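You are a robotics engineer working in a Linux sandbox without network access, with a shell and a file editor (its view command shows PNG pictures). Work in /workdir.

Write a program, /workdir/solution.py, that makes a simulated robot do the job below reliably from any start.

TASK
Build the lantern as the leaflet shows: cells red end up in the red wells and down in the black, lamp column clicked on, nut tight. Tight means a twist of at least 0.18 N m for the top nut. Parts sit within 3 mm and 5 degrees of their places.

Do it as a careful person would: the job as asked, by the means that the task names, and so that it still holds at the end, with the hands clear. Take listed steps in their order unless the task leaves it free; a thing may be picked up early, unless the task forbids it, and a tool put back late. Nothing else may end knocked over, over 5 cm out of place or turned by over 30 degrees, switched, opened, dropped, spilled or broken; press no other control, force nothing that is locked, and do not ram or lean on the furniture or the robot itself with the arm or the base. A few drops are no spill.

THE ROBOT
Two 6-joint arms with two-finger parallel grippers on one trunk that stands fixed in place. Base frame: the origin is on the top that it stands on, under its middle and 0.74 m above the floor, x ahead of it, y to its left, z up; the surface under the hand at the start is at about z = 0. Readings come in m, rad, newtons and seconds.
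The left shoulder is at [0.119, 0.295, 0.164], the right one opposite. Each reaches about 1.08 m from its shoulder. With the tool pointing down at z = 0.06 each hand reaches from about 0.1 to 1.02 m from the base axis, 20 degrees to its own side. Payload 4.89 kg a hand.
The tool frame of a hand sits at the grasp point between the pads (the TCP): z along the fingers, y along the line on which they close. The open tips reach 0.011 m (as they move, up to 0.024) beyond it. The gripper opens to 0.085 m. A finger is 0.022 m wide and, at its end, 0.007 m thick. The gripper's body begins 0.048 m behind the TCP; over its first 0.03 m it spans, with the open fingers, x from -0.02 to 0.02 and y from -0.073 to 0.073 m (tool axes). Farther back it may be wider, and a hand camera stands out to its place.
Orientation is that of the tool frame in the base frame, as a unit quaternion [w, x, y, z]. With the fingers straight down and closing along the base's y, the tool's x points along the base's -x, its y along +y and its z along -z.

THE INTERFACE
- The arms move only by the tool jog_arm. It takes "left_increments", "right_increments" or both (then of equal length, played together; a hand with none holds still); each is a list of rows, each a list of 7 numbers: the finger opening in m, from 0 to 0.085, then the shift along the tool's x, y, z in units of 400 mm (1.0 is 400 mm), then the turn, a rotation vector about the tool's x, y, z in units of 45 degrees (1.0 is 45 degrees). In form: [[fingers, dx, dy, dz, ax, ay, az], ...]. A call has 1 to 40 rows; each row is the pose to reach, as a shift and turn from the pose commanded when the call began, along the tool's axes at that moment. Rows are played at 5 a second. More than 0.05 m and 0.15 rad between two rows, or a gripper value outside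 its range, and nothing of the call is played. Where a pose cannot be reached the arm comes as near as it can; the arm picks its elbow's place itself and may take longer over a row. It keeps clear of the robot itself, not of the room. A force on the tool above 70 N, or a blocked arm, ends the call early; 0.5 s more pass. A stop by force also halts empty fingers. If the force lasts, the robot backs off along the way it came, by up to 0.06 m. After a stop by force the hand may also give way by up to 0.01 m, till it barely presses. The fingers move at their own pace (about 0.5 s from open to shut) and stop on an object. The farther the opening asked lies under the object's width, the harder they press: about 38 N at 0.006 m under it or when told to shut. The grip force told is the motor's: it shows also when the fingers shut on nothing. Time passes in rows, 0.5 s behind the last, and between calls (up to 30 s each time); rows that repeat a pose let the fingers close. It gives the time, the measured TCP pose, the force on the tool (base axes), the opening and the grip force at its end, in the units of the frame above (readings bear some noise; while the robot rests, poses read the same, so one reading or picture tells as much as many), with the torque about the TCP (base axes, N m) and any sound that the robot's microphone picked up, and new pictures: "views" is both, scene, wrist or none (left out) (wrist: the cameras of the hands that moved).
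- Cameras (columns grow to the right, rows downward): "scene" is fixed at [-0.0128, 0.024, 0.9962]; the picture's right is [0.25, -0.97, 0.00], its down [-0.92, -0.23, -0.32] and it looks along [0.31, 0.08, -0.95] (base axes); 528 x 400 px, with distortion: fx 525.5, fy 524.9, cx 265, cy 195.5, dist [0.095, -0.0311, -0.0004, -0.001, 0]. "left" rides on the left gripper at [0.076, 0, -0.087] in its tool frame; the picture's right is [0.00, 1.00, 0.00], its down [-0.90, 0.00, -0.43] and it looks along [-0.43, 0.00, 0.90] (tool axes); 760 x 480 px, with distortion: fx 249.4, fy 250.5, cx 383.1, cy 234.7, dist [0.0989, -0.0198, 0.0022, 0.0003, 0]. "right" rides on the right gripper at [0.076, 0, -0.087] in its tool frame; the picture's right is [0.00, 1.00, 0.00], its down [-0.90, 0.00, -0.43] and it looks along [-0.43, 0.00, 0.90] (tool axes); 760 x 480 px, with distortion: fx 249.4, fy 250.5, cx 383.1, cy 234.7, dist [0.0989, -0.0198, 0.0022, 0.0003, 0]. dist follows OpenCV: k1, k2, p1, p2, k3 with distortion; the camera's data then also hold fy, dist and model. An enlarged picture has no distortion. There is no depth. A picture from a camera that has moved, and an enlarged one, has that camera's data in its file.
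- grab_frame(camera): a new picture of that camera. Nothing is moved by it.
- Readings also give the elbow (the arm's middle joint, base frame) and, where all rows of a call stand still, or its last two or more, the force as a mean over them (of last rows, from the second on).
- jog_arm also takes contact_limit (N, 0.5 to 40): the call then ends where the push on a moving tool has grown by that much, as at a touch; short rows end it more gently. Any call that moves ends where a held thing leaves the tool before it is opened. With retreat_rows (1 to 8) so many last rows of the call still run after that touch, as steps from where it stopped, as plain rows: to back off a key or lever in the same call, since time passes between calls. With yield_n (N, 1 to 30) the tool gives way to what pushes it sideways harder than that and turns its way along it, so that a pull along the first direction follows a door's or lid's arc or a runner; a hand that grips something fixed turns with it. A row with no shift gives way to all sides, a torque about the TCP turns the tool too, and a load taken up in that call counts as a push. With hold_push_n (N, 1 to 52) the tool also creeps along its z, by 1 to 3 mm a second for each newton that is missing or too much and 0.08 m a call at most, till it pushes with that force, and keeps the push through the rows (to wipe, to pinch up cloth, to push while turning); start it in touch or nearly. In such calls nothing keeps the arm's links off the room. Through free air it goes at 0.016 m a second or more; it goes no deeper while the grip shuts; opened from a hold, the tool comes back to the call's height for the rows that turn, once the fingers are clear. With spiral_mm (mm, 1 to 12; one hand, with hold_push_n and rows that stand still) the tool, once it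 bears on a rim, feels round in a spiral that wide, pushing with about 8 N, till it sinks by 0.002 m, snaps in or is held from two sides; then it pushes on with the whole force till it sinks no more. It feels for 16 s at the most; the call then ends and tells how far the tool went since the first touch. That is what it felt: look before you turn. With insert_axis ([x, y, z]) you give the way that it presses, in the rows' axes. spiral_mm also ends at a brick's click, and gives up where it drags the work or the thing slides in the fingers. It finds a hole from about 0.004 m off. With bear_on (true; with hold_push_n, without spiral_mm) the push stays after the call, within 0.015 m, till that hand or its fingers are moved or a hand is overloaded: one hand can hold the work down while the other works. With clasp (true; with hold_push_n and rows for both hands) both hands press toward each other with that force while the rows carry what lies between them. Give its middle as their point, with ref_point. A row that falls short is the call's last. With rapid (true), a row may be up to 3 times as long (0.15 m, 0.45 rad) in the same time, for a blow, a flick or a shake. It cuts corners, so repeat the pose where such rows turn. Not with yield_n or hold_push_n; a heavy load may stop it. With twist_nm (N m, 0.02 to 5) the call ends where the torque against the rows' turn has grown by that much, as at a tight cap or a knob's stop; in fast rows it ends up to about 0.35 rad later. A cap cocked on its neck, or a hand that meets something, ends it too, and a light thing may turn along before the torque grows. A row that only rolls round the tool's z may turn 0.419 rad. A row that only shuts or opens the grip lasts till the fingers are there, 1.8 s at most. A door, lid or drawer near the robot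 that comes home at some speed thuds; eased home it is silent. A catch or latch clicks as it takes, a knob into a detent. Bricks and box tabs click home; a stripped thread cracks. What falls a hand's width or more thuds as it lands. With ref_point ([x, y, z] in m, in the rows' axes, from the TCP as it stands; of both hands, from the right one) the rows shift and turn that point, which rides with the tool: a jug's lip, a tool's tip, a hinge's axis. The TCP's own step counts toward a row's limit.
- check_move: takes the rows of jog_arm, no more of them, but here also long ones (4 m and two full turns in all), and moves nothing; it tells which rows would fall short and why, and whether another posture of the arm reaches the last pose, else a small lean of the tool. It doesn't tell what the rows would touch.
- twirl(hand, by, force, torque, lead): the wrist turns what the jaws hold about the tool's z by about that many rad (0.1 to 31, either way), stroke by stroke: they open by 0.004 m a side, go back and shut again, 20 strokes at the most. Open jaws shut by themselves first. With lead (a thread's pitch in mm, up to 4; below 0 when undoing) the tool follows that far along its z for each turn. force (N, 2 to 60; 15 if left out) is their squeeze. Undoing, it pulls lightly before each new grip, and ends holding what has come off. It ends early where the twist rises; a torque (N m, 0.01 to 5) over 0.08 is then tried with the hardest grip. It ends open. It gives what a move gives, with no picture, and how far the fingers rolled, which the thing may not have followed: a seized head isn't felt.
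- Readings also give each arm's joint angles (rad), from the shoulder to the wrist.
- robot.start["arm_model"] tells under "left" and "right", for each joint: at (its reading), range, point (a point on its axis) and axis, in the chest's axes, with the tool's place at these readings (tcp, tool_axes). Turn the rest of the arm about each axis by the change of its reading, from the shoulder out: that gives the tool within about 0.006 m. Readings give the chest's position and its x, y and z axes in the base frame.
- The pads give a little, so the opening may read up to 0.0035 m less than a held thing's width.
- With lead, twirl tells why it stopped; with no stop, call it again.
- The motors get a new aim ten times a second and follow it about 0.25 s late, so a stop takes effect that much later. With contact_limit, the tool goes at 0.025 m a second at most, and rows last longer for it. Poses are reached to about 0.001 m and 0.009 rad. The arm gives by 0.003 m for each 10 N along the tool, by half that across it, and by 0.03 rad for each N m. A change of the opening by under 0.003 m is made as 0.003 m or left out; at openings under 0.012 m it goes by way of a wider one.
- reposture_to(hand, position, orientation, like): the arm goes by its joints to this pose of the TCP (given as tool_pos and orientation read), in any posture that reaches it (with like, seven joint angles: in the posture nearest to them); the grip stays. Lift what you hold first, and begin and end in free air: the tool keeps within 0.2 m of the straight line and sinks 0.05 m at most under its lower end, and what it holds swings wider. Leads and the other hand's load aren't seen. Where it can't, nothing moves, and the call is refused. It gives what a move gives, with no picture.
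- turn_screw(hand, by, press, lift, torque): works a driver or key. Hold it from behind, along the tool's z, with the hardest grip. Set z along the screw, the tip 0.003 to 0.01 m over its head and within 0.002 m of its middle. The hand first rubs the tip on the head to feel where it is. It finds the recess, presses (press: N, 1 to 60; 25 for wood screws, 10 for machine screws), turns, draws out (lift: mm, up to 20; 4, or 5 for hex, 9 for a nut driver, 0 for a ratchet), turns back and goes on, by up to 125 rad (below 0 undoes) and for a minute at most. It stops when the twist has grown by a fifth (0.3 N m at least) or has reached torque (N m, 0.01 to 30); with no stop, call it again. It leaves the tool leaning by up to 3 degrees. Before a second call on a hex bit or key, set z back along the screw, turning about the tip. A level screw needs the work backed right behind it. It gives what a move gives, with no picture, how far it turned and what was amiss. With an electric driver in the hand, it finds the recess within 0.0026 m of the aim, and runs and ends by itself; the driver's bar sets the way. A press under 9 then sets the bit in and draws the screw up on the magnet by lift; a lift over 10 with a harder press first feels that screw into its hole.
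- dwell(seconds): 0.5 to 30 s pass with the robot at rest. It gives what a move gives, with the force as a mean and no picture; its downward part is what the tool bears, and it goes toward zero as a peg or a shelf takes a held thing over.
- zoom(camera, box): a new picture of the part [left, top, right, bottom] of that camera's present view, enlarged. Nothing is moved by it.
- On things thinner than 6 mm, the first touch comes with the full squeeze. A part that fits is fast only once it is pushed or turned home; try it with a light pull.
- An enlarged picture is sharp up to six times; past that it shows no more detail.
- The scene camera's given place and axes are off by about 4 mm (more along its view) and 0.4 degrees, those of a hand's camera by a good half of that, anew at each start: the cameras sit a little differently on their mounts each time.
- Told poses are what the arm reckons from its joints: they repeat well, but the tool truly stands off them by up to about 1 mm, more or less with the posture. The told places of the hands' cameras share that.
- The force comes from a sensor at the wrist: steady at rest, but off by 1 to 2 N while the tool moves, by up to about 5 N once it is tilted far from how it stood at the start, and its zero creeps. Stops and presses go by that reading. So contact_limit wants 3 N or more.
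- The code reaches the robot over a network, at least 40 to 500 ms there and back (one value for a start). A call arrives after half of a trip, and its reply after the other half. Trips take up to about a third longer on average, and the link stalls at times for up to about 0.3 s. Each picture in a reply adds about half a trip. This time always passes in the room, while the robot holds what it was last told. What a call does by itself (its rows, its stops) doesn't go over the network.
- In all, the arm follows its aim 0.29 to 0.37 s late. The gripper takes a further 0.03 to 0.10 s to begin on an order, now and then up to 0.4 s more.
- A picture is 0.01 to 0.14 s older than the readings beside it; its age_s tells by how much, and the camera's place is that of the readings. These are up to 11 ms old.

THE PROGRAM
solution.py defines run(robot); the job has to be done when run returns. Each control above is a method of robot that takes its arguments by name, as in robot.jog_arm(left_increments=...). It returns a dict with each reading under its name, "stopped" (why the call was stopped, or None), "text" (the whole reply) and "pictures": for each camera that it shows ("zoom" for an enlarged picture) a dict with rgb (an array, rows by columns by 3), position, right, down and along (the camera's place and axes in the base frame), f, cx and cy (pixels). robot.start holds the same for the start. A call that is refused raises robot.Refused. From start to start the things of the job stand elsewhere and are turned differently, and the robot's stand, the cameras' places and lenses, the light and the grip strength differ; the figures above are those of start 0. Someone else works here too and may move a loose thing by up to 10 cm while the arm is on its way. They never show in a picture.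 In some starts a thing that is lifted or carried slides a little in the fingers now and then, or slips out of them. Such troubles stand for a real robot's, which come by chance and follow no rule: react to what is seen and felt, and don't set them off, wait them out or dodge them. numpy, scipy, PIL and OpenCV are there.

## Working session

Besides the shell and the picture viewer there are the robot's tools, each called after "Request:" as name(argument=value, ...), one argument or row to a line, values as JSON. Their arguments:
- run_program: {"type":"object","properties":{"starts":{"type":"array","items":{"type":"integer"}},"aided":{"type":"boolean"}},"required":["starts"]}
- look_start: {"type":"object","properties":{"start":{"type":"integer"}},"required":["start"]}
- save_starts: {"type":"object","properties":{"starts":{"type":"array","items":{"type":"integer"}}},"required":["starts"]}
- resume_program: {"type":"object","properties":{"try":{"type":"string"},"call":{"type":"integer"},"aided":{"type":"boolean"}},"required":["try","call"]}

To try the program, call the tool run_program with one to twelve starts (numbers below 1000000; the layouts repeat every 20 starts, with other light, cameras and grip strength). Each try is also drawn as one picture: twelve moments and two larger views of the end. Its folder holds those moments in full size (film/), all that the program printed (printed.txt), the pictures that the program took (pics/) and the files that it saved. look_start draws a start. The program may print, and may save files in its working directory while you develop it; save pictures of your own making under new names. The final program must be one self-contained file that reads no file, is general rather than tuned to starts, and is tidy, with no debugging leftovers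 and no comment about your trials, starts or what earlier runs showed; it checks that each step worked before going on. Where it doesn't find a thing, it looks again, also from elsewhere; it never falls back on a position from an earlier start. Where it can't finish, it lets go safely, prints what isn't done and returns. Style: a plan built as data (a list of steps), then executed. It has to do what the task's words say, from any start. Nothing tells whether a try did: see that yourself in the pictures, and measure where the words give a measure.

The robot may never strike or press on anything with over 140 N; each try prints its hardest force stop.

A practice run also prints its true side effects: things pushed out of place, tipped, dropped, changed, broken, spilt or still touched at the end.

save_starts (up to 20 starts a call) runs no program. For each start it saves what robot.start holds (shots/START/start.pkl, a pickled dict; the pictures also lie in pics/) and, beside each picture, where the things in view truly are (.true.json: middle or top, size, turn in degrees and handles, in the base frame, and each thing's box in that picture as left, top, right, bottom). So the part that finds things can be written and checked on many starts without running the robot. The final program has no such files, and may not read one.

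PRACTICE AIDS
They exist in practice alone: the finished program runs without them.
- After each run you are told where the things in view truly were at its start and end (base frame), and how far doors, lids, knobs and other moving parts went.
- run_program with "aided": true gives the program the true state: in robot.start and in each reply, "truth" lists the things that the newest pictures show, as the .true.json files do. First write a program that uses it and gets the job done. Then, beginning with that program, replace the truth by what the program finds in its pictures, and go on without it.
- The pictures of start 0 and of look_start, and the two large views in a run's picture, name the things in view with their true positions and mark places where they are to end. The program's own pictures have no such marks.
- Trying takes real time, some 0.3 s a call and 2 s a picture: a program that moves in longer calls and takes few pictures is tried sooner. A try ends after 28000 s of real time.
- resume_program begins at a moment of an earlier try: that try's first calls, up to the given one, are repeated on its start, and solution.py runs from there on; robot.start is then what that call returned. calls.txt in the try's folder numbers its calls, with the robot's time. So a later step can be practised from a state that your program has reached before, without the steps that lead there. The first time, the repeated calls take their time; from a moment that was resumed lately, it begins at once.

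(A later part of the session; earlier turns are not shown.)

```bash
cd /workdir && cat src/35_parts.py src/40_arm.py
```

```text
# ---------------------------------------------------------------- the parts (shapes in mm, places in m)

TRAY_FLOOR, RIM_TOP = 0.006, 0.014
ROD_TOP = 0.181
WELL_CIRCLE, WELL_TOP = 29.1, 36.0
PAD_INSET = 0.006


@dataclass(frozen=True)
class Part:
    """A round part, with its origin in the middle of its foot and z along its axis."""
    name: str
    tiers: tuple            # cylinders (radius, low, high) that cover it
    edges: tuple
    side_edges: tuple = ()  # its edges when it lies on its side, if it can
    width: float = 0.0      # where it is gripped: how wide,
    grip: float = 0.0       # how high above its foot,
    lean: float = 0.0       # and how far the hand leans to keep clear of the rod (degrees)
    seat: float = 0.0       # height of its foot in the finished lantern
    entry: float = 0.0      # height of its foot as it meets the well or the rod
    snug: float = 0.0       # a light push takes its foot below this height if it has gone in
    push: float = 0.0       # force that seats it (N)
    spread: float = 0.009   # opening of the fingers whose tips press on its top

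    @property
    def radius(self):
        return max(tier[0] for tier in self.tiers) / 1000

    @property
    def height(self):
        return max(tier[2] for tier in self.tiers) / 1000

    def balls(self, pose):
        balls = []
        for radius, low, high in np.array(self.tiers) / 1000:
            size = min(radius, (high - low) / 2, 0.013)
            count = int(np.ceil(2 * np.pi * (radius - size) / max(size, 0.008) / 1.2)) or 1
            for z in np.linspace(low + size, high - size, int(np.ceil((high - low) / size)) - 1):
                balls += [(*((radius - size) * heading(360 * k / count) + z * UP), size) for k in range(count)]
        return placed(np.array(balls), pose)

    def posts(self, pose):
        """Upright cylinders (x, y, radius, height) that cover it."""
        if pose.axis[2] > 0.98:
            return [(*pose.p[:2], radius / 1000, pose.p[2] + high / 1000) for radius, _, high in self.tiers]
        return [(x, y, size, z + size) for x, y, z, size in self.balls(pose)]

    def grasp(self, spin=0):
        """The part's pose in the tool frame when it is held, the camera facing the bearing spin of the part's own frame."""
        R = attitude(spin, self.lean)
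        return Pose(self.grip * UP - (tip_reach(self.width) - PAD_INSET) * R[:, 2], R).inverse()

    def slanted_grasp(self, lean):
        """The same for a grip near its top that suits it both lying and standing."""
        R = attitude(0, lean)
        corner = tip_reach(self.width) * R[:, 2] - FINGER_WIDTH / 2 * R[:, 0]
        return Pose(vec(PAD_INSET, 0, self.height - 0.012) - corner, R).inverse()

    def endwise_grasp(self, depth):
        """The same for a grip on its two ends as it lies, the finger tips this far below its axis."""
        return Pose(vec(depth - tip_reach(self.height), 0, self.height / 2), np.stack([Y, UP, X], 1)).inverse()

    def lying(self, bearing):
        """Its pose as it lies in a tray, with its middle over the origin, its top towards the bearing and its x downward."""
        axis = heading(bearing)
        return Pose((TRAY_FLOOR + self.radius) * UP - self.height / 2 * axis, np.stack([-UP, np.cross(UP, axis), axis], 1))


@dataclass(eq=False)
class Thing:
    """One of the parts on the bench. Its pose is None while it is not known where it is."""
    part: Part
    pose: Pose = None
    fitted: bool = False
    well: float = None

    def middle(self):
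        return self.pose.to_base(self.part.height / 2 * UP)

    def turned(self, rotvec):
        """Its pose when turned about its middle."""
        return self.pose.turned(turn(rotvec), self.middle())

    def lies(self):
        return abs(self.pose.axis[2]) < 0.7

    def edges(self):
        return self.part.side_edges if self.lies() else self.part.edges

    def gap_to(self, other):
        return ball_gaps(self.part.balls(self.pose)[None], other.part.balls(other.pose)[None])[0]

    def reversed(self):
        """The same thing with its top taken for its foot. That makes a cell a turned one; the column is alike at both ends."""
        return Thing({CELL: TURNED_CELL, TURNED_CELL: CELL}.get(self.part, self.part), self.pose @ Pose(self.part.height * UP, turn(np.pi * X)))

    def become(self, other):
        self.part, self.pose = other.part, other.pose

    def hides(self, eye, rays):
        """Which of the rays from the eye pass through it."""
        eye, rays = self.pose.to_local(eye) * 1000, rays @ self.pose.R * 1000
        return np.any([pierce(eye, rays, radius, low + 1, high - 1) for radius, low, high in self.part.tiers], 0)


def silhouette(radius, low, high, cue, sign):
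    return Ring(radius, high, cue, sign, "end"), Wall(radius, low + 1, high - 1, cue, sign), Ring(radius, low, cue, sign, "end", -1)


def moved(edges, way, by):
    return tuple(edge.moved(way, by) for edge in edges)


RED_RIMS = tuple(Ring(17.1, WELL_TOP, RED, 1, centre=(s * WELL_CIRCLE, 0)) for s in (1, -1))
BASE_ROUND = silhouette(56, 2, 34, RED, -1) + (Ring(49.5, 41, LIGHT, -1), Ring(49.5, 41, RED, 1))
BASE = Part("base", ((56, 0, 34), (51.5, 34, 37), (3, 0, 181)), BASE_ROUND + RED_RIMS)
CELL = Part("cell", ((13, 0, 50),),
            (Ring(13, 48.1, RED, 1, "end"), Wall(13, 34, 47, RED, 1), Ring(13, 33, RED, 1, "seam", -1), Wall(13, 2, 31, LIGHT, -1),
             Ring(10.55, 49, RED, -1), Ring(10.55, 49, WHITE, 1), Ring(13, 0.3, WHITE, 1, "near", -1), Ring(12.8, 0, WHITE, 0, "far", -1)),
            (Ring(13, 48.1, RED, 1, "end"), Wall(13, 34, 47, RED, 1), Ring(13, 33, RED, 1, "seam", -1), Wall(13, 2, 31, LIGHT, -1),
             Ring(13, 0.6, LIGHT, -1, "end", -1)),
            width=0.026, grip=0.043, lean=25, seat=0.012, entry=0.036, snug=0.0342, push=45, spread=0.0)
TURNED_CELL = replace(CELL, edges=moved(CELL.edges, -1, 50), side_edges=moved(CELL.side_edges, -1, 50))
COVER_RINGS = (Ring(56, 34, LIGHT, 1, "near"), Ring(33, 40, LIGHT, 1, "near"), Ring(30.8, 40, LIGHT, -1, "far"), Ring(16, 52, LIGHT, 1, "near"))
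COVER = Part("cover", ((56, 0, 34), (33, 34, 40), (16, 34, 52)),
             silhouette(56, 0, 34, RED, -1) + COVER_RINGS + (Ring(3.4, 50.8, LIGHT, -1, "far"),),
             width=0.032, grip=0.0475, lean=35, seat=0.034, entry=ROD_TOP - 0.031, snug=0.045, push=25)
COLUMN = Part("lamp column", ((11, 0, 40),),
              (Ring(11.05, 40, WHITE, 1), Ring(3.75, 40, WHITE, -1), Ring(11.05, 0, WHITE, 0, "end", -1), Wall(11.05, 1, 39, WHITE, 0)),
              silhouette(11.05, 0, 40, WHITE, 1), width=0.022, grip=0.030, lean=30, seat=0.086, entry=ROD_TOP, snug=0.1, push=50)
REFLECTOR = Part("reflector", ((20, 0, 15.5),), (Ring(20.05, 15.5, WHITE, 1), Ring(3.75, 15.5, WHITE, -1), Ring(20.05, 7, WHITE, 0, "end", -1)),
                 width=0.040, grip=0.015, seat=0.126, entry=ROD_TOP, snug=0.131, push=8)
GLOBE = Part("globe", ((29, 0, 75),),
             (Ring(29, 75, WHITE, 1), Ring(26.05, 75, WHITE, -1), Wall(29, 2, 73, WHITE, 1), Ring(29, 0, WHITE, 1, "end", -1)),
             width=0.058, grip=0.063, seat=0.068, entry=0.142, snug=0.0725, push=8, spread=0.049)
HOOD = Part("hood", ((48, 0, 10), (32, 10, 15), (15, 14, 31)),
            (Ring(48, 7.9, RED, -1, "end"), Ring(48, 6, RED, -1, "end", -1), Ring(48, 8, LIGHT, 1, "near"), Ring(15, 31, LIGHT, 1, "near"),
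             Ring(3.4, 29.8, LIGHT, -1, "far")),
            width=0.030, grip=0.025, seat=0.137, entry=ROD_TOP - 0.006, snug=0.142, push=8)
NUT = Part("nut", ((15, 0, 15),), silhouette(14.75, 3.8, 15, RED, 1) + (Ring(14.85, 15, RED, 1, "near"), Ring(4.25, 15, RED, -1)),
           width=0.0298, grip=0.012, seat=0.168, entry=ROD_TOP, snug=0.1785, push=8)

COVERED_BASE = silhouette(56, 2, 68, RED, -1)
COVERED_LANTERN = COVERED_BASE + moved(COVER_RINGS, 1, 34)
HOODED_LANTERN = (*(Beside(edge, ((49, 142, 146),)) for edge in COVERED_BASE), *moved(HOOD.edges[2:3], 1, 137),
                  *(Beside(edge, ((57, 0, 68),)) for edge in moved(HOOD.edges[:2], 1, 137)))

LEAFLET_SIZE = vec(0.193, 0.420, 0.265)
LEAFLET_SLOPE = 0.51
LEAFLET_EDGES = (Border((0, -205, 2), (0, 205, 2), (-1, 0, 0), WHITE, 1),
                 *(Border((5, s * 210, 10), (180 * LEAFLET_SLOPE, s * 210, 180), (0, s, 0), WHITE, 1) for s in (1, -1)))


def leaflet_faces(pose):
    """The planes (normal, offset) that enclose the leaflet; its pose is that of the middle of its front foot."""
    depth, width, height = LEAFLET_SIZE
    faces = [(unit(vec(-1, 0, LEAFLET_SLOPE)), 0.012), (X, depth + 0.015), (Y, width / 2 + 0.015), (-Y, width / 2 + 0.015), (UP, height + 0.005)]
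    return np.array([(*pose.R @ normal, offset + pose.R @ normal @ pose.p) for normal, offset in faces])


# ---------------------------------------------------------------- one arm: moving, gripping, looking

CAMERA_PLACE = vec(0.076, 0, -0.087)
CAMERA_AXES = np.array([[0, -0.903, -0.43], [1, 0, 0], [0, -0.43, 0.903]])
PARKED = vec(0.35, -0.2, 0.95, 0.75, np.pi / 2, 0.35)
TRAVEL_MARGIN = 0.012
TOUCH = 4.0
SIDE_GIVE = 0.00012


class NoWay(Trouble):
    """The arm cannot get there."""


class Arm:
    def __init__(self, bench, name):
        self.bench, self.robot, self.name = bench, bench.robot, name
        start = self.robot.start
        self.kinematics = Kinematics(start["arm_model"][name], start["chest position"])
        self.lens = start["pictures"][name]
        self.mount = np.zeros(6)
        self.opening = WIDE_OPEN
        self.load, self.grasp, self.span = None, None, 0.0
        self.take_readings(start)

    def take_readings(self, reply):
        w, x, y, z = reply[self.name + "_orientation"]
        self.pose = Pose(vec(*reply[self.name + "_tool_pos"]), Rotation.from_quat([x, y, z, w]).as_matrix())
        self.posture = vec(*reply[self.name + "_joint angles"])[JOINTS]
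        self.gap = reply[self.name + "_finger_gap"]
        self.force = vec(*reply[self.name + "_contact_force"])
        self.torque = vec(*reply[self.name + "_torque"])
        self.bench.heard.append(reply.get("heard") or "")
        if self.load:
            self.load.pose = self.pose @ self.grasp
        return reply

    def holding(self, pose):
        """The tool's pose that gives the load this pose."""
        return pose @ self.grasp.inverse()

    # ---- where the arm can go

    def hand(self):
        """Balls in the tool frame that cover the hand and its load."""
        load = [self.load.part.balls(self.grasp)] if self.load else []
        return np.vstack([palm_balls(self.gap), finger_balls(self.gap), *load])

    def body(self, posture):
        return np.concatenate(self.kinematics.balls(posture[None], self.hand()), 1)[0]

    def solve(self, poses):
        return self.kinematics.inverse(np.array([pose.p for pose in poses]), np.array([pose.R for pose in poses]))

    def clearance(self, postures, room, hand):
        """The arm's least distance from the room and from itself in each posture; -1 where there is no posture."""
        gaps, real = np.full(len(postures), -1.0), ~np.isnan(postures).any(1)
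        if real.any():
            trunk, forearm, end = self.kinematics.balls(postures[real], hand)
            moving = np.concatenate([trunk[:, 5:], forearm, end], 1)
            gaps[real] = np.min([room.gaps(moving), ball_gaps(end, trunk), ball_gaps(end[:, 9:], forearm)], 0)
        return gaps

    def merit(self, options, room, gap):
        """From 0 to 1: how much room the arm and its joints have in all the poses of each option, with this opening."""
        poses = [pose for option in options for pose in option]
        postures, limits = self.solve(poses), self.kinematics.limits
        ease = np.nan_to_num(np.minimum(postures - limits[:, 0], limits[:, 1] - postures).min(1))
        arm_room = self.clearance(postures, room, palm_balls(gap))
        fingers = finger_balls(gap)
        finger_room = room.gaps(np.array([placed(fingers, pose) for pose in poses])) + 0.001
        merits = np.sqrt(np.clip([ease / 0.4, arm_room / 0.025, finger_room / 0.01], 0, 1))
        merits[0] *= 1 - 0.02 * abs(np.nan_to_num(postures[:, 5]))
        return merits.reshape(3, len(options), -1).min(2).prod(0)

    def stretch(self, a, b, straight):
        """Closely spaced postures from a to b: in step by the joints, or with the tool on a straight line."""
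        (start, end), _ = self.kinematics.forward(np.array([a, b]))
        share = np.linspace(0, 1, 2 + int(max(norm(end - start) / 0.008, abs(b - a).max() / 0.03)))[:, None]
        postures = a + share * (b - a)
        if straight:
            postures = self.kinematics.inverse(start + share * (end - start), self.kinematics.forward(postures)[1])
        return postures if abs(np.diff(postures, axis=0)).max() < 0.15 else None

    def detours(self, goal):
        """Lists of poses to go by, the lowest and shortest first."""
        yield []
        here = self.pose
        for height in max(here.p[2], goal.p[2]) + vec(0, 0.03, 0.06, 0.1, 0.15, 0.22):
            above = [Pose(vec(*pose.p[:2], height), pose.R) for pose in (here, goal)]
            yield from (above[:1], above[1:], above)
        chance = np.random.default_rng(0)
        for _ in range(300):
            ends = [pose.shifted(chance.uniform(0, 0.15) * unit(UP - chance.uniform(0, 3) * pose.axis)) for pose in (here, goal)]
            middle = Pose(chance.uniform([0.25, -0.4, 0.15], [0.5, 0.4, 0.5]), attitude(chance.uniform(-180, 180)))
            yield [via for via in (ends[0], middle, ends[1]) if chance.random() < 0.75]

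    def route(self, goal):
        """Legs of closely spaced poses that lead to the goal, clear of everything."""
        room, hand = self.bench.room(self), self.hand()
        ends = self.clearance(np.vstack([self.posture, self.solve([goal])]), room, hand)
        if ends[1] < 0:
            raise NoWay(f"the {self.name} arm has no room where it should go")

        def clear(postures):
            """The margin holds all the way, except near an end that has less room itself."""
            away = norm(self.kinematics.forward(postures)[0][:, None] - [self.pose.p, goal.p], axis=2)
            wanted = np.minimum(TRAVEL_MARGIN, (ends - 0.001 + 0.1 * away).min(1))
            return (self.clearance(postures, room, hand) >= wanted).all()

        def free(postures):
            return postures is not None and clear(postures[::8]) and clear(postures)

        for vias in self.detours(goal):
            stops = np.vstack([self.posture, self.solve(vias + [goal])])
            if not clear(stops):
                continue
            legs = []
            for a, b in zip(stops, stops[1:]):
                legs.append(next(filter(free, (self.stretch(a, b, straight) for straight in (True, False))), None))
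                if legs[-1] is None:
                    break
            else:
                return [[Pose(p, R) for p, R in zip(*self.kinematics.forward(leg[1:]))] for leg in legs]
        raise NoWay(f"the {self.name} arm finds no free way")

    # ---- moving

    def jog(self, poses, **options):
        rows = [[self.opening, *(self.pose.to_local(pose.p) / 0.4), *(rotvec_of(self.pose.R.T @ pose.R) / (np.pi / 4))]
                for pose in poses]
        reply = self.take_readings(self.robot.jog_arm(**{self.name + "_increments": np.array(rows).tolist()}, **options))
        if self.load and self.gap < self.span - 0.0045:
            lost, self.load = self.load, None
            lost.pose = None
            raise Trouble(f"the {lost.part.name} slipped out of the {self.name} hand")
        return reply

    def travel(self, goal):
        """Goes to a pose by a free way, in rows as long as suits the load."""
        stride, swing = (0.026, 0.10) if self.load else (0.044, 0.13)
        legs, rows = self.route(goal), [self.pose]
        for leg in legs:
            for pose, following in zip(leg, leg[1:]):
                if norm(following.p - rows[-1].p) > stride or norm(rotvec_of(rows[-1].R.T @ following.R)) > swing:
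                    rows.append(pose)
            rows += [goal] if leg is legs[-1] else [leg[-1]] * 2
        rows = rows[1:]
        while rows:
            count = 1
            while count < min(40, len(rows)) and norm(rotvec_of(self.pose.R.T @ rows[count].R)) < 2.9:
                count += 1
            reply = self.jog(rows[:count])
            if reply["stopped"] or norm(self.pose.p - rows[count - 1].p) > 0.005:
                raise Trouble(f"the {self.name} arm was held up on its way: {reply['stopped']}")
            rows = rows[count:]

    def park(self):
        if abs(self.posture - PARKED).max() > 0.05:
            (p,), (R,) = self.kinematics.forward(PARKED[None])
            self.travel(Pose(p, R))

    def line(self, goal, stride=0.02, **options):
        """Goes straight to a pose close by. Tells whether it got there without being stopped."""
        start, spin = self.pose, rotvec_of(goal.R @ self.pose.R.T)
        count = int(np.clip(np.ceil(max(norm(goal.p - start.p) / stride, norm(spin) / 0.08)), 1, 40))
        rows = [Pose(start.p + share * (goal.p - start.p), turn(share * spin) @ start.R) for share in np.arange(1, count + 1) / count]
        return not self.jog(rows, **options)["stopped"]

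    def feel(self, goal, force=TOUCH):
        """Goes slowly to a pose close by, until it touches something. Tells whether it got there."""
        return self.line(goal, stride=0.004, contact_limit=force)

    def bear(self, depth, force, over=None):
        """Goes down by depth, or until it pushes with this force. It keeps over a given point, or else gives way to the sides.

        Gives the shift that takes the push off.
        """
        lowest, aim, zero, push = self.pose.p[2] - depth, self.pose.p, self.force, np.zeros(3)
        free = True
        for _ in range(60):
            left = self.pose.p[2] - lowest
            if left < 0.0005 or push[2] > force - 1:
                break
            if free and left > 0.008:
                self.feel(self.pose.shifted(-left * UP))
                aim, free = self.pose.p, False
            else:
                aside = SIDE_GIVE * push if over is None else 0.7 * (over - self.pose.p) + 0.3 * SIDE_GIVE * push
                step = aside * [1, 1, 0] - min(left + 0.001, 0.005, 0.0007 + 0.00025 * (force - push[2])) * UP
                self.line(self.pose.shifted(step))
                aim, free = aim + step, self.force[2] - zero[2] < TOUCH / 2
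            push = self.force - zero
        return self.pose.p - aim

    def sink(self, depth, force, over=None):
        """Bears down and takes the push off again. Gives the height that the tool got to."""
        relief = self.bear(depth, force, over)
        height = self.pose.p[2]
        self.line(self.pose.shifted(relief))
        return height

    def feel_round(self, force):
        """Feels in a small spiral for the way down, pushing with this force."""
        self.jog([self.pose] * 2, spiral_mm=4, hold_push_n=force, insert_axis=(-self.pose.R[2]).tolist())

    def twirl(self, angle, pitch, torque):
        """Turns what lies between the fingers, stroke by stroke, and ends open. Tells whether the twist stopped it."""
        reply = self.take_readings(self.robot.twirl(hand=self.name, by=angle, lead=1000 * pitch, torque=torque))
        self.opening = self.gap
        return "twist" in (reply["stopped"] or "")

    def settle(self, goal, within=0.0004):
        """Goes to a pose close by and works off the play in the joints by small corrections."""
        for _ in range(5):
            if norm((goal.p - self.pose.p) * [1, 1, 0.4]) < within and norm(rotvec_of(goal.R @ self.pose.R.T)) < 0.008:
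                return
            if not self.line(goal):
                raise Trouble(f"the {self.name} hand met something")

    def set_fingers(self, opening):
        self.opening = float(np.clip(opening, 0, WIDE_OPEN))
        self.jog([self.pose] * 2)

    # ---- looking

    def look(self, point, radius):
        """An enlarged picture that holds the ball of this radius round the point."""
        lens, size = self.lens, vec(*self.lens["rgb"].shape[1::-1])
        corners = (self.pose.to_local(point + radius * unit(grid([X, Y, UP], 1, 1) + 1e-9)) - CAMERA_PLACE) @ CAMERA_AXES
        flat = corners[:, :2] / np.maximum(corners[:, 2:], 0.02)
        square = np.minimum((flat ** 2).sum(1, keepdims=True), 3)
        pixels = flat * (1 + lens["dist"][0] * square + lens["dist"][1] * square ** 2) * lens["f"] + [lens["cx"], lens["cy"]]
        low, high = pixels.min(0), pixels.max(0)
        half = size / 2 * np.clip(((high - low) / size).max(), 1 / 6, 0.99)
        middle = np.clip((low + high) / 2, half, size - half)
        reply = self.robot.zoom(camera=self.name, box=[*(middle - half).tolist(), *(middle + half).tolist()])
        own = np.vstack([palm_balls(self.gap)[4:], finger_balls(self.gap)])
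        return View(reply["pictures"]["zoom"], self.mount, placed(own, self.pose))


def viewpoint(target, facing, lean, distance, slope):
    """The tool pose whose camera sees the target from this distance, along a line this many degrees off the vertical."""
    R = attitude(facing, lean)
    sight = np.sin(np.radians(slope)) * heading(facing) - np.cos(np.radians(slope)) * UP
    return Pose(target - distance * sight - R @ CAMERA_PLACE, R)
```

```bash
cd /workdir && cat src/50_bench.py src/70_plan.py
```

```text
# ---------------------------------------------------------------- the bench: where things are

STANDING = vec(0.005, 0.005, 0.0001, 0.0005, 0.0005, 0.1)
ANY_HEIGHT = vec(0.005, 0.005, 0.005, 0.0005, 0.0005, 0.1)
ANY_TILT = vec(0.005, 0.005, 0.005, 0.05, 0.05, 0.1)
IN_HAND = vec(0.004, 0.002, 0.004, 0.01, 0.05, 0.01)
NEAR_TILES = tuple(itertools.product((0.22, 0.36), (0.08, 0.30)))
WIDE_TILES = tuple(itertools.product((0.05, 0.3, 0.55), (-0.15, 0.2, 0.55)))
CALIBRATION_VIEWS = ((0, -20, 0.31, -5), (90, 20, 0.31, 25), (160, 0, 0.3, 5), (-80, 10, 0.3, 15), (0, 0, 0.42, 20))


def swivels(thing):
    """A lying thing's pose with slightly different bearings, or a standing thing's as it is."""
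    return [thing.turned(UP * np.radians(yaw)) for yaw in (range(-12, 13, 3) if thing.lies() else [0])]


def likely_things(views, part, edges, rests, most):
    """Where a part with these edges may rest in one of these ways, the likeliest place first."""
    found = []
    for view in views:
        for score, pose in scan(view, edges, rests, most):
            if score > 0.4:
                thing = Thing(part, pose)
                sighting = view.locate(edges, swivels(thing), grid([X, Y], 0.003, GRAIN), ANY_HEIGHT) if thing.lies() \
                    else view.fit(edges, pose, STANDING)
                found.append((score + sighting.share, Thing(part, sighting.pose)))
    return [thing for quality, thing in sorted(found, key=lambda item: -item[0]) if quality > 1.15 + 0.05 * (not thing.lies())]


class Bench:
    def __init__(self, robot):
        self.robot = robot
        self.heard = []
        self.arms = [Arm(self, name) for name in ("left", "right")]
        self.base = Thing(BASE)
        self.parts = [Thing(part) for part in (COVER, HOOD, GLOBE, CELL, CELL, CELL, CELL, NUT, REFLECTOR, COLUMN)]
        self.leaflet = None
        self.homes = []         # places from which parts were taken, with the radius that is known to fit there
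        self.misses = []        # grips on whose way the fingers met something

    def other(self, arm):
        return self.arms[arm is self.arms[0]]

    def known(self):
        return [thing for thing in [self.base] + self.parts if thing.pose]

    def loose(self, part=None):
        held = [arm.load for arm in self.arms]
        return [thing for thing in self.parts if not thing.fitted and thing not in held and (not part or thing.part.name == part.name)]

    def fitted(self, part, well=None):
        return next((thing for thing in self.parts if thing.fitted and thing.part is part and thing.well == well), None)

    def room(self, arm, without=(), other_parked=False):
        """What this arm has to keep clear of."""
        other = self.other(arm)
        posts = [post for thing in self.known() if thing not in (arm.load, other.load, *without) for post in thing.part.posts(thing.pose)]
        posts += [(*place[:2], 0, 0) for place in [thing.pose.p for thing in without] + [home for home, _ in self.homes]]
        if self.leaflet is None:
            posts.append((0.6, 0, 0.3, LEAFLET_SIZE[2]))
        faces = np.zeros((0, 4)) if self.leaflet is None else leaflet_faces(self.leaflet)
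        return Room(np.array(posts), np.vstack([MAST, other.body(PARKED if other_parked else other.posture)]), faces)

    def park(self):
        for arm in sorted(self.arms, key=lambda arm: -abs(arm.pose.p[1])):
            arm.park()

    # ---- from above

    def lookouts(self):
        """The arms to look with: both as they are parked, then each in turn from another place."""
        self.park()
        yield self.arms
        for arm in self.arms:
            arm.travel(viewpoint(vec(0.25, -0.3 * arm.kinematics.side, 0), 0, -15, 0.58, -5))
            yield [arm]
            arm.park()

    def find_leaflet(self):
        poses = [upright(0.52, y, 0, np.radians(yaw)) for yaw in range(-30, 31, 2) for y in (-0.2, 0, 0.2)]
        for arms in self.lookouts():
            views = [arm.look(vec(0.4, -0.05 * arm.kinematics.side, 0.03), 0.36) for arm in arms]
            found = [item for view in views for item in view.search(LEAFLET_EDGES, poses, grid([X, Y / 2], 0.2, 0.008), 0.008)]
            score, pose = max(found, key=lambda item: item[0], default=(0, None))
            if score > 0.5:
                return pose
        raise Trouble("the leaflet is not in sight")

    def overviews(self):
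        """Sets of pictures of the top: from each lookout those of its middle, then those of all of it."""
        for arms in self.lookouts():
            for tiles in (NEAR_TILES, WIDE_TILES):
                yield [arm.look(vec(x, -y * arm.kinematics.side, 0.03), 0.13) for arm in arms for x, y in tiles]

    def survey(self):
        """Finds the lantern and all loose parts anew."""
        self.leaflet = self.leaflet or self.find_leaflet()
        lanterns = []
        for views in self.overviews():
            if not lanterns:
                lanterns = likely_things(views, BASE, self.lantern_edges(rough=True), [upright(0, 0, 0)], 2)
                if not lanterns:
                    continue
                self.move_lantern(Pose(lanterns[0].pose.p, (self.base.pose or lanterns[0].pose).R))
                for thing in self.loose():
                    thing.pose = None
            for part in (COVER, HOOD, GLOBE, CELL, NUT, REFLECTOR, COLUMN, TURNED_CELL):
                self.spot(views, part, part.edges, [upright(0, 0, TRAY_FLOOR)])
            for part, turns in ((CELL, 360), (COLUMN, 180)):
                self.spot(views, part, part.side_edges, [part.lying(bearing) for bearing in range(0, turns, 15)])
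            if all(thing.pose for thing in self.parts):
                return
        if not lanterns:
            raise Trouble("the base is not in sight")

    def spot(self, views, part, edges, rests):
        """Gives the parts of this kind that have no place yet the likeliest free ones in these pictures."""
        missing = [thing for thing in self.loose(part) if not thing.pose]
        for view in views:
            view.solids = self.known()
        for found in likely_things(views, part, edges, rests, len(missing) + 2) if missing else []:
            ahead, aside, _ = self.leaflet.to_local(found.middle())
            if not missing or ahead > 0 and abs(aside) < 0.25 or any(found.gap_to(thing) < -0.008 for thing in self.known()):
                continue
            if not found.lies() or max(self.measure(arm, found, 0.006).share for arm in self.arms) > 0.65:
                missing.pop().become(found)

    # ---- from close by

    def calibrate(self, arm):
        """Learns how the hand's camera sits from several views of the red wells."""
        views, poses = [], []
        turns = np.radians(np.arange(0, 180, 5))
        for facing, *rest in CALIBRATION_VIEWS:
            target = self.base.pose.p + WELL_TOP / 1000 * UP
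            try:
                arm.travel(viewpoint(target, facing * arm.kinematics.side, *rest))
            except NoWay:
                continue
            view = arm.look(target, 0.07)
            _, pose = view.search(BASE.edges, [upright(*self.base.pose.p, yaw) for yaw in turns], grid([X, Y], 0.016, 0.002), 0.002)[0]
            sighting = view.fit(RED_RIMS, view.fit(BASE.edges, pose, ANY_HEIGHT).pose, ANY_HEIGHT)
            if sighting.share > 0.6:
                views.append(view)
                poses.append(sighting.pose)
        if len(views) < 3:
            raise Trouble(f"the {arm.name} camera has too few good views of the base")
        mount, pose, agree = fit_mount(views, poses)
        if not agree:
            raise Trouble(f"the {arm.name} camera's views of the base do not agree")
        arm.mount, self.base.pose = mount, pose

    def close_up(self, arm, thing, reach):
        view = arm.look(thing.middle(), np.hypot(thing.part.radius, thing.part.height / 2) + reach)
        view.solids = [other for other in self.known() if other is not thing and other.part is not GLOBE]
        return view

    def measure(self, arm, thing, reach):
        """Looks for a loose part within reach of where it was. It may rest a little higher or lower, or aslant on something."""
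        view, edges, shifts = self.close_up(arm, thing, reach), thing.edges(), grid([X, Y], reach, GRAIN)
        level = view.locate(edges, [pose.shifted(rise * UP) for pose in swivels(thing) for rise in (-0.006, 0, 0.006)], shifts, ANY_HEIGHT)
        if level.share > 0.75:
            return level
        tilts = [thing.turned(heading(bearing) * tilt) for bearing in range(0, 360, 45) for tilt in (0.1, 0.2)]
        aslant = view.locate(edges, [pose.shifted(rise * UP) for pose in tilts for rise in (0, 0.004)], shifts, ANY_TILT)
        return aslant if aslant.share > level.share + 0.12 else level

    def check_place(self, arm, thing, reach):
        sighting = self.measure(arm, thing, reach)
        if sighting.share < 0.45:
            raise Trouble(f"the {thing.part.name} is not where it was")
        thing.pose = sighting.pose

    def check_load(self, arm):
        """Measures how the load sits in the fingers."""
        thing, edges, side = arm.load, arm.load.part.edges, arm.pose.R[:, 1]
        view, pads = self.close_up(arm, thing, 0.008), thing.pose.to_base(thing.part.grip * UP)
        ray = unit(pads - view.camera.p)
        poses = [thing.pose.turned(turn(side * np.radians(pitch)), pads).shifted(depth * ray)
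                 for pitch in range(-39, 40, 3) for depth in (-0.005, 0, 0.005)]
        starts = [pose for _, pose in view.search(edges, poses, grid([np.cross(side, ray), side], [0.012, 0.0012], GRAIN / 2), GRAIN / 2)[:4]]
        sighting = clearest(view.fit(edges, pose, IN_HAND, thing.pose) for pose in [thing.pose] + starts)
        slid = clearest(view.fit(edges, pose, IN_HAND) for pose in starts)
        if slid.share > sighting.share + 0.1:
            sighting = slid
        if sighting.share < 0.4:
            raise Trouble(f"the {thing.part.name} is not clearly seen in the {arm.name} hand")
        thing.pose = sighting.pose
        arm.grasp = arm.pose.inverse() @ thing.pose

    def check_top(self, arm, thing):
        """Measures where the top of a seated cell is."""
        seated = upright(*thing.pose.p[:2], thing.part.seat)
        sighting = self.close_up(arm, thing, 0.01).locate(thing.part.edges, [seated], grid([X, Y], 0.005, GRAIN / 2), STANDING)
        if sighting.share < 0.35:
            raise Trouble(f"the {thing.part.name} is not seen in its well")
        thing.pose = upright(*sighting.pose.p)

    def lantern_edges(self, rough=False):
        """The edges by which the lantern is found as it now stands."""
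        if self.fitted(HOOD):
            return HOODED_LANTERN
        if self.fitted(COVER):
            above = [(1000 * part.radius, 1000 * part.seat, 1000 * (part.seat + part.height))
                     for part in (COLUMN, REFLECTOR, GLOBE) if self.fitted(part)]
            return [Beside(edge, ((3, 86, 181), *above)) for edge in COVERED_LANTERN]
        return BASE_ROUND if rough else BASE.edges

    def move_lantern(self, pose):
        for thing in self.parts:
            if thing.fitted:
                thing.pose = pose @ self.base.pose.inverse() @ thing.pose
        self.base.pose = pose

    def check_base(self, arm, reach=0.008):
        """Measures where the lantern stands and, while its wells show, how it is turned."""
        base, edges = self.base, self.lantern_edges()
        view = arm.look(base.pose.p + (HOOD.seat if self.fitted(HOOD) else 0.035) * UP, 0.067 + reach)
        view.solids = [thing for thing in self.known()
                       if thing is not base and (not thing.fitted or thing.well is not None and not self.fitted(COVER))]
        turns = [0] if self.fitted(COVER) else np.radians(np.arange(-90, 90, 5))
        sighting = view.locate(edges, [base.pose @ upright(0, 0, 0, yaw) for yaw in turns], grid([X, Y], reach, GRAIN), STANDING)
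        if sighting.share < 0.35:
            raise Trouble("the base is not where it was")
        self.move_lantern(upright(*sighting.pose.p[:2], 0, np.arctan2(sighting.pose.R[1, 0], sighting.pose.R[0, 0])))
# ---------------------------------------------------------------- the plan

ATTEMPTS = 8

PLAN = [
    ("raise the hands", raise_hands),
    ("find the parts", Bench.survey),
    ("calibrate the left camera", calibrate, 0),
    ("calibrate the right camera", calibrate, 1),
    ("cell into the first red well, red end up", fit_part, CELL, 0),
    ("cell into the second red well, red end up", fit_part, CELL, 180),
    ("cell into the first black well, red end down", fit_part, TURNED_CELL, 90),
    ("cell into the second black well, red end down", fit_part, TURNED_CELL, 270),
    ("cover over the cells", fit_part, COVER),
    ("lamp column clicked on", fit_part, COLUMN),
    ("reflector on the column", fit_part, REFLECTOR),
    ("globe on the cover", fit_part, GLOBE),
    ("hood on the globe", fit_part, HOOD),
    ("nut run down the thread", run_down_nut),
    ("nut tight", tighten_nut),
    ("hands clear", free_hands),
]


def carry_out(bench, what, action, *details):
    """Does one step of the plan. When it goes wrong, frees the hands, looks at everything anew and tries again. Tells whether it is done."""
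    for attempt in range(ATTEMPTS):
        try:
            if attempt:
                free_hands(bench)
                if action is not free_hands:
                    bench.survey()
            action(bench, *details)
            return True
        except (Trouble, bench.robot.Refused) as trouble:
            print(f"{what}: {trouble}")
    return False


def run(robot):
    bench = Bench(robot)
    for index, step in enumerate(PLAN):
        if not carry_out(bench, *step):
            carry_out(bench, *PLAN[-1])
            print("Not done:", "; ".join(what for what, *_ in PLAN[index:-1]))
            return
```

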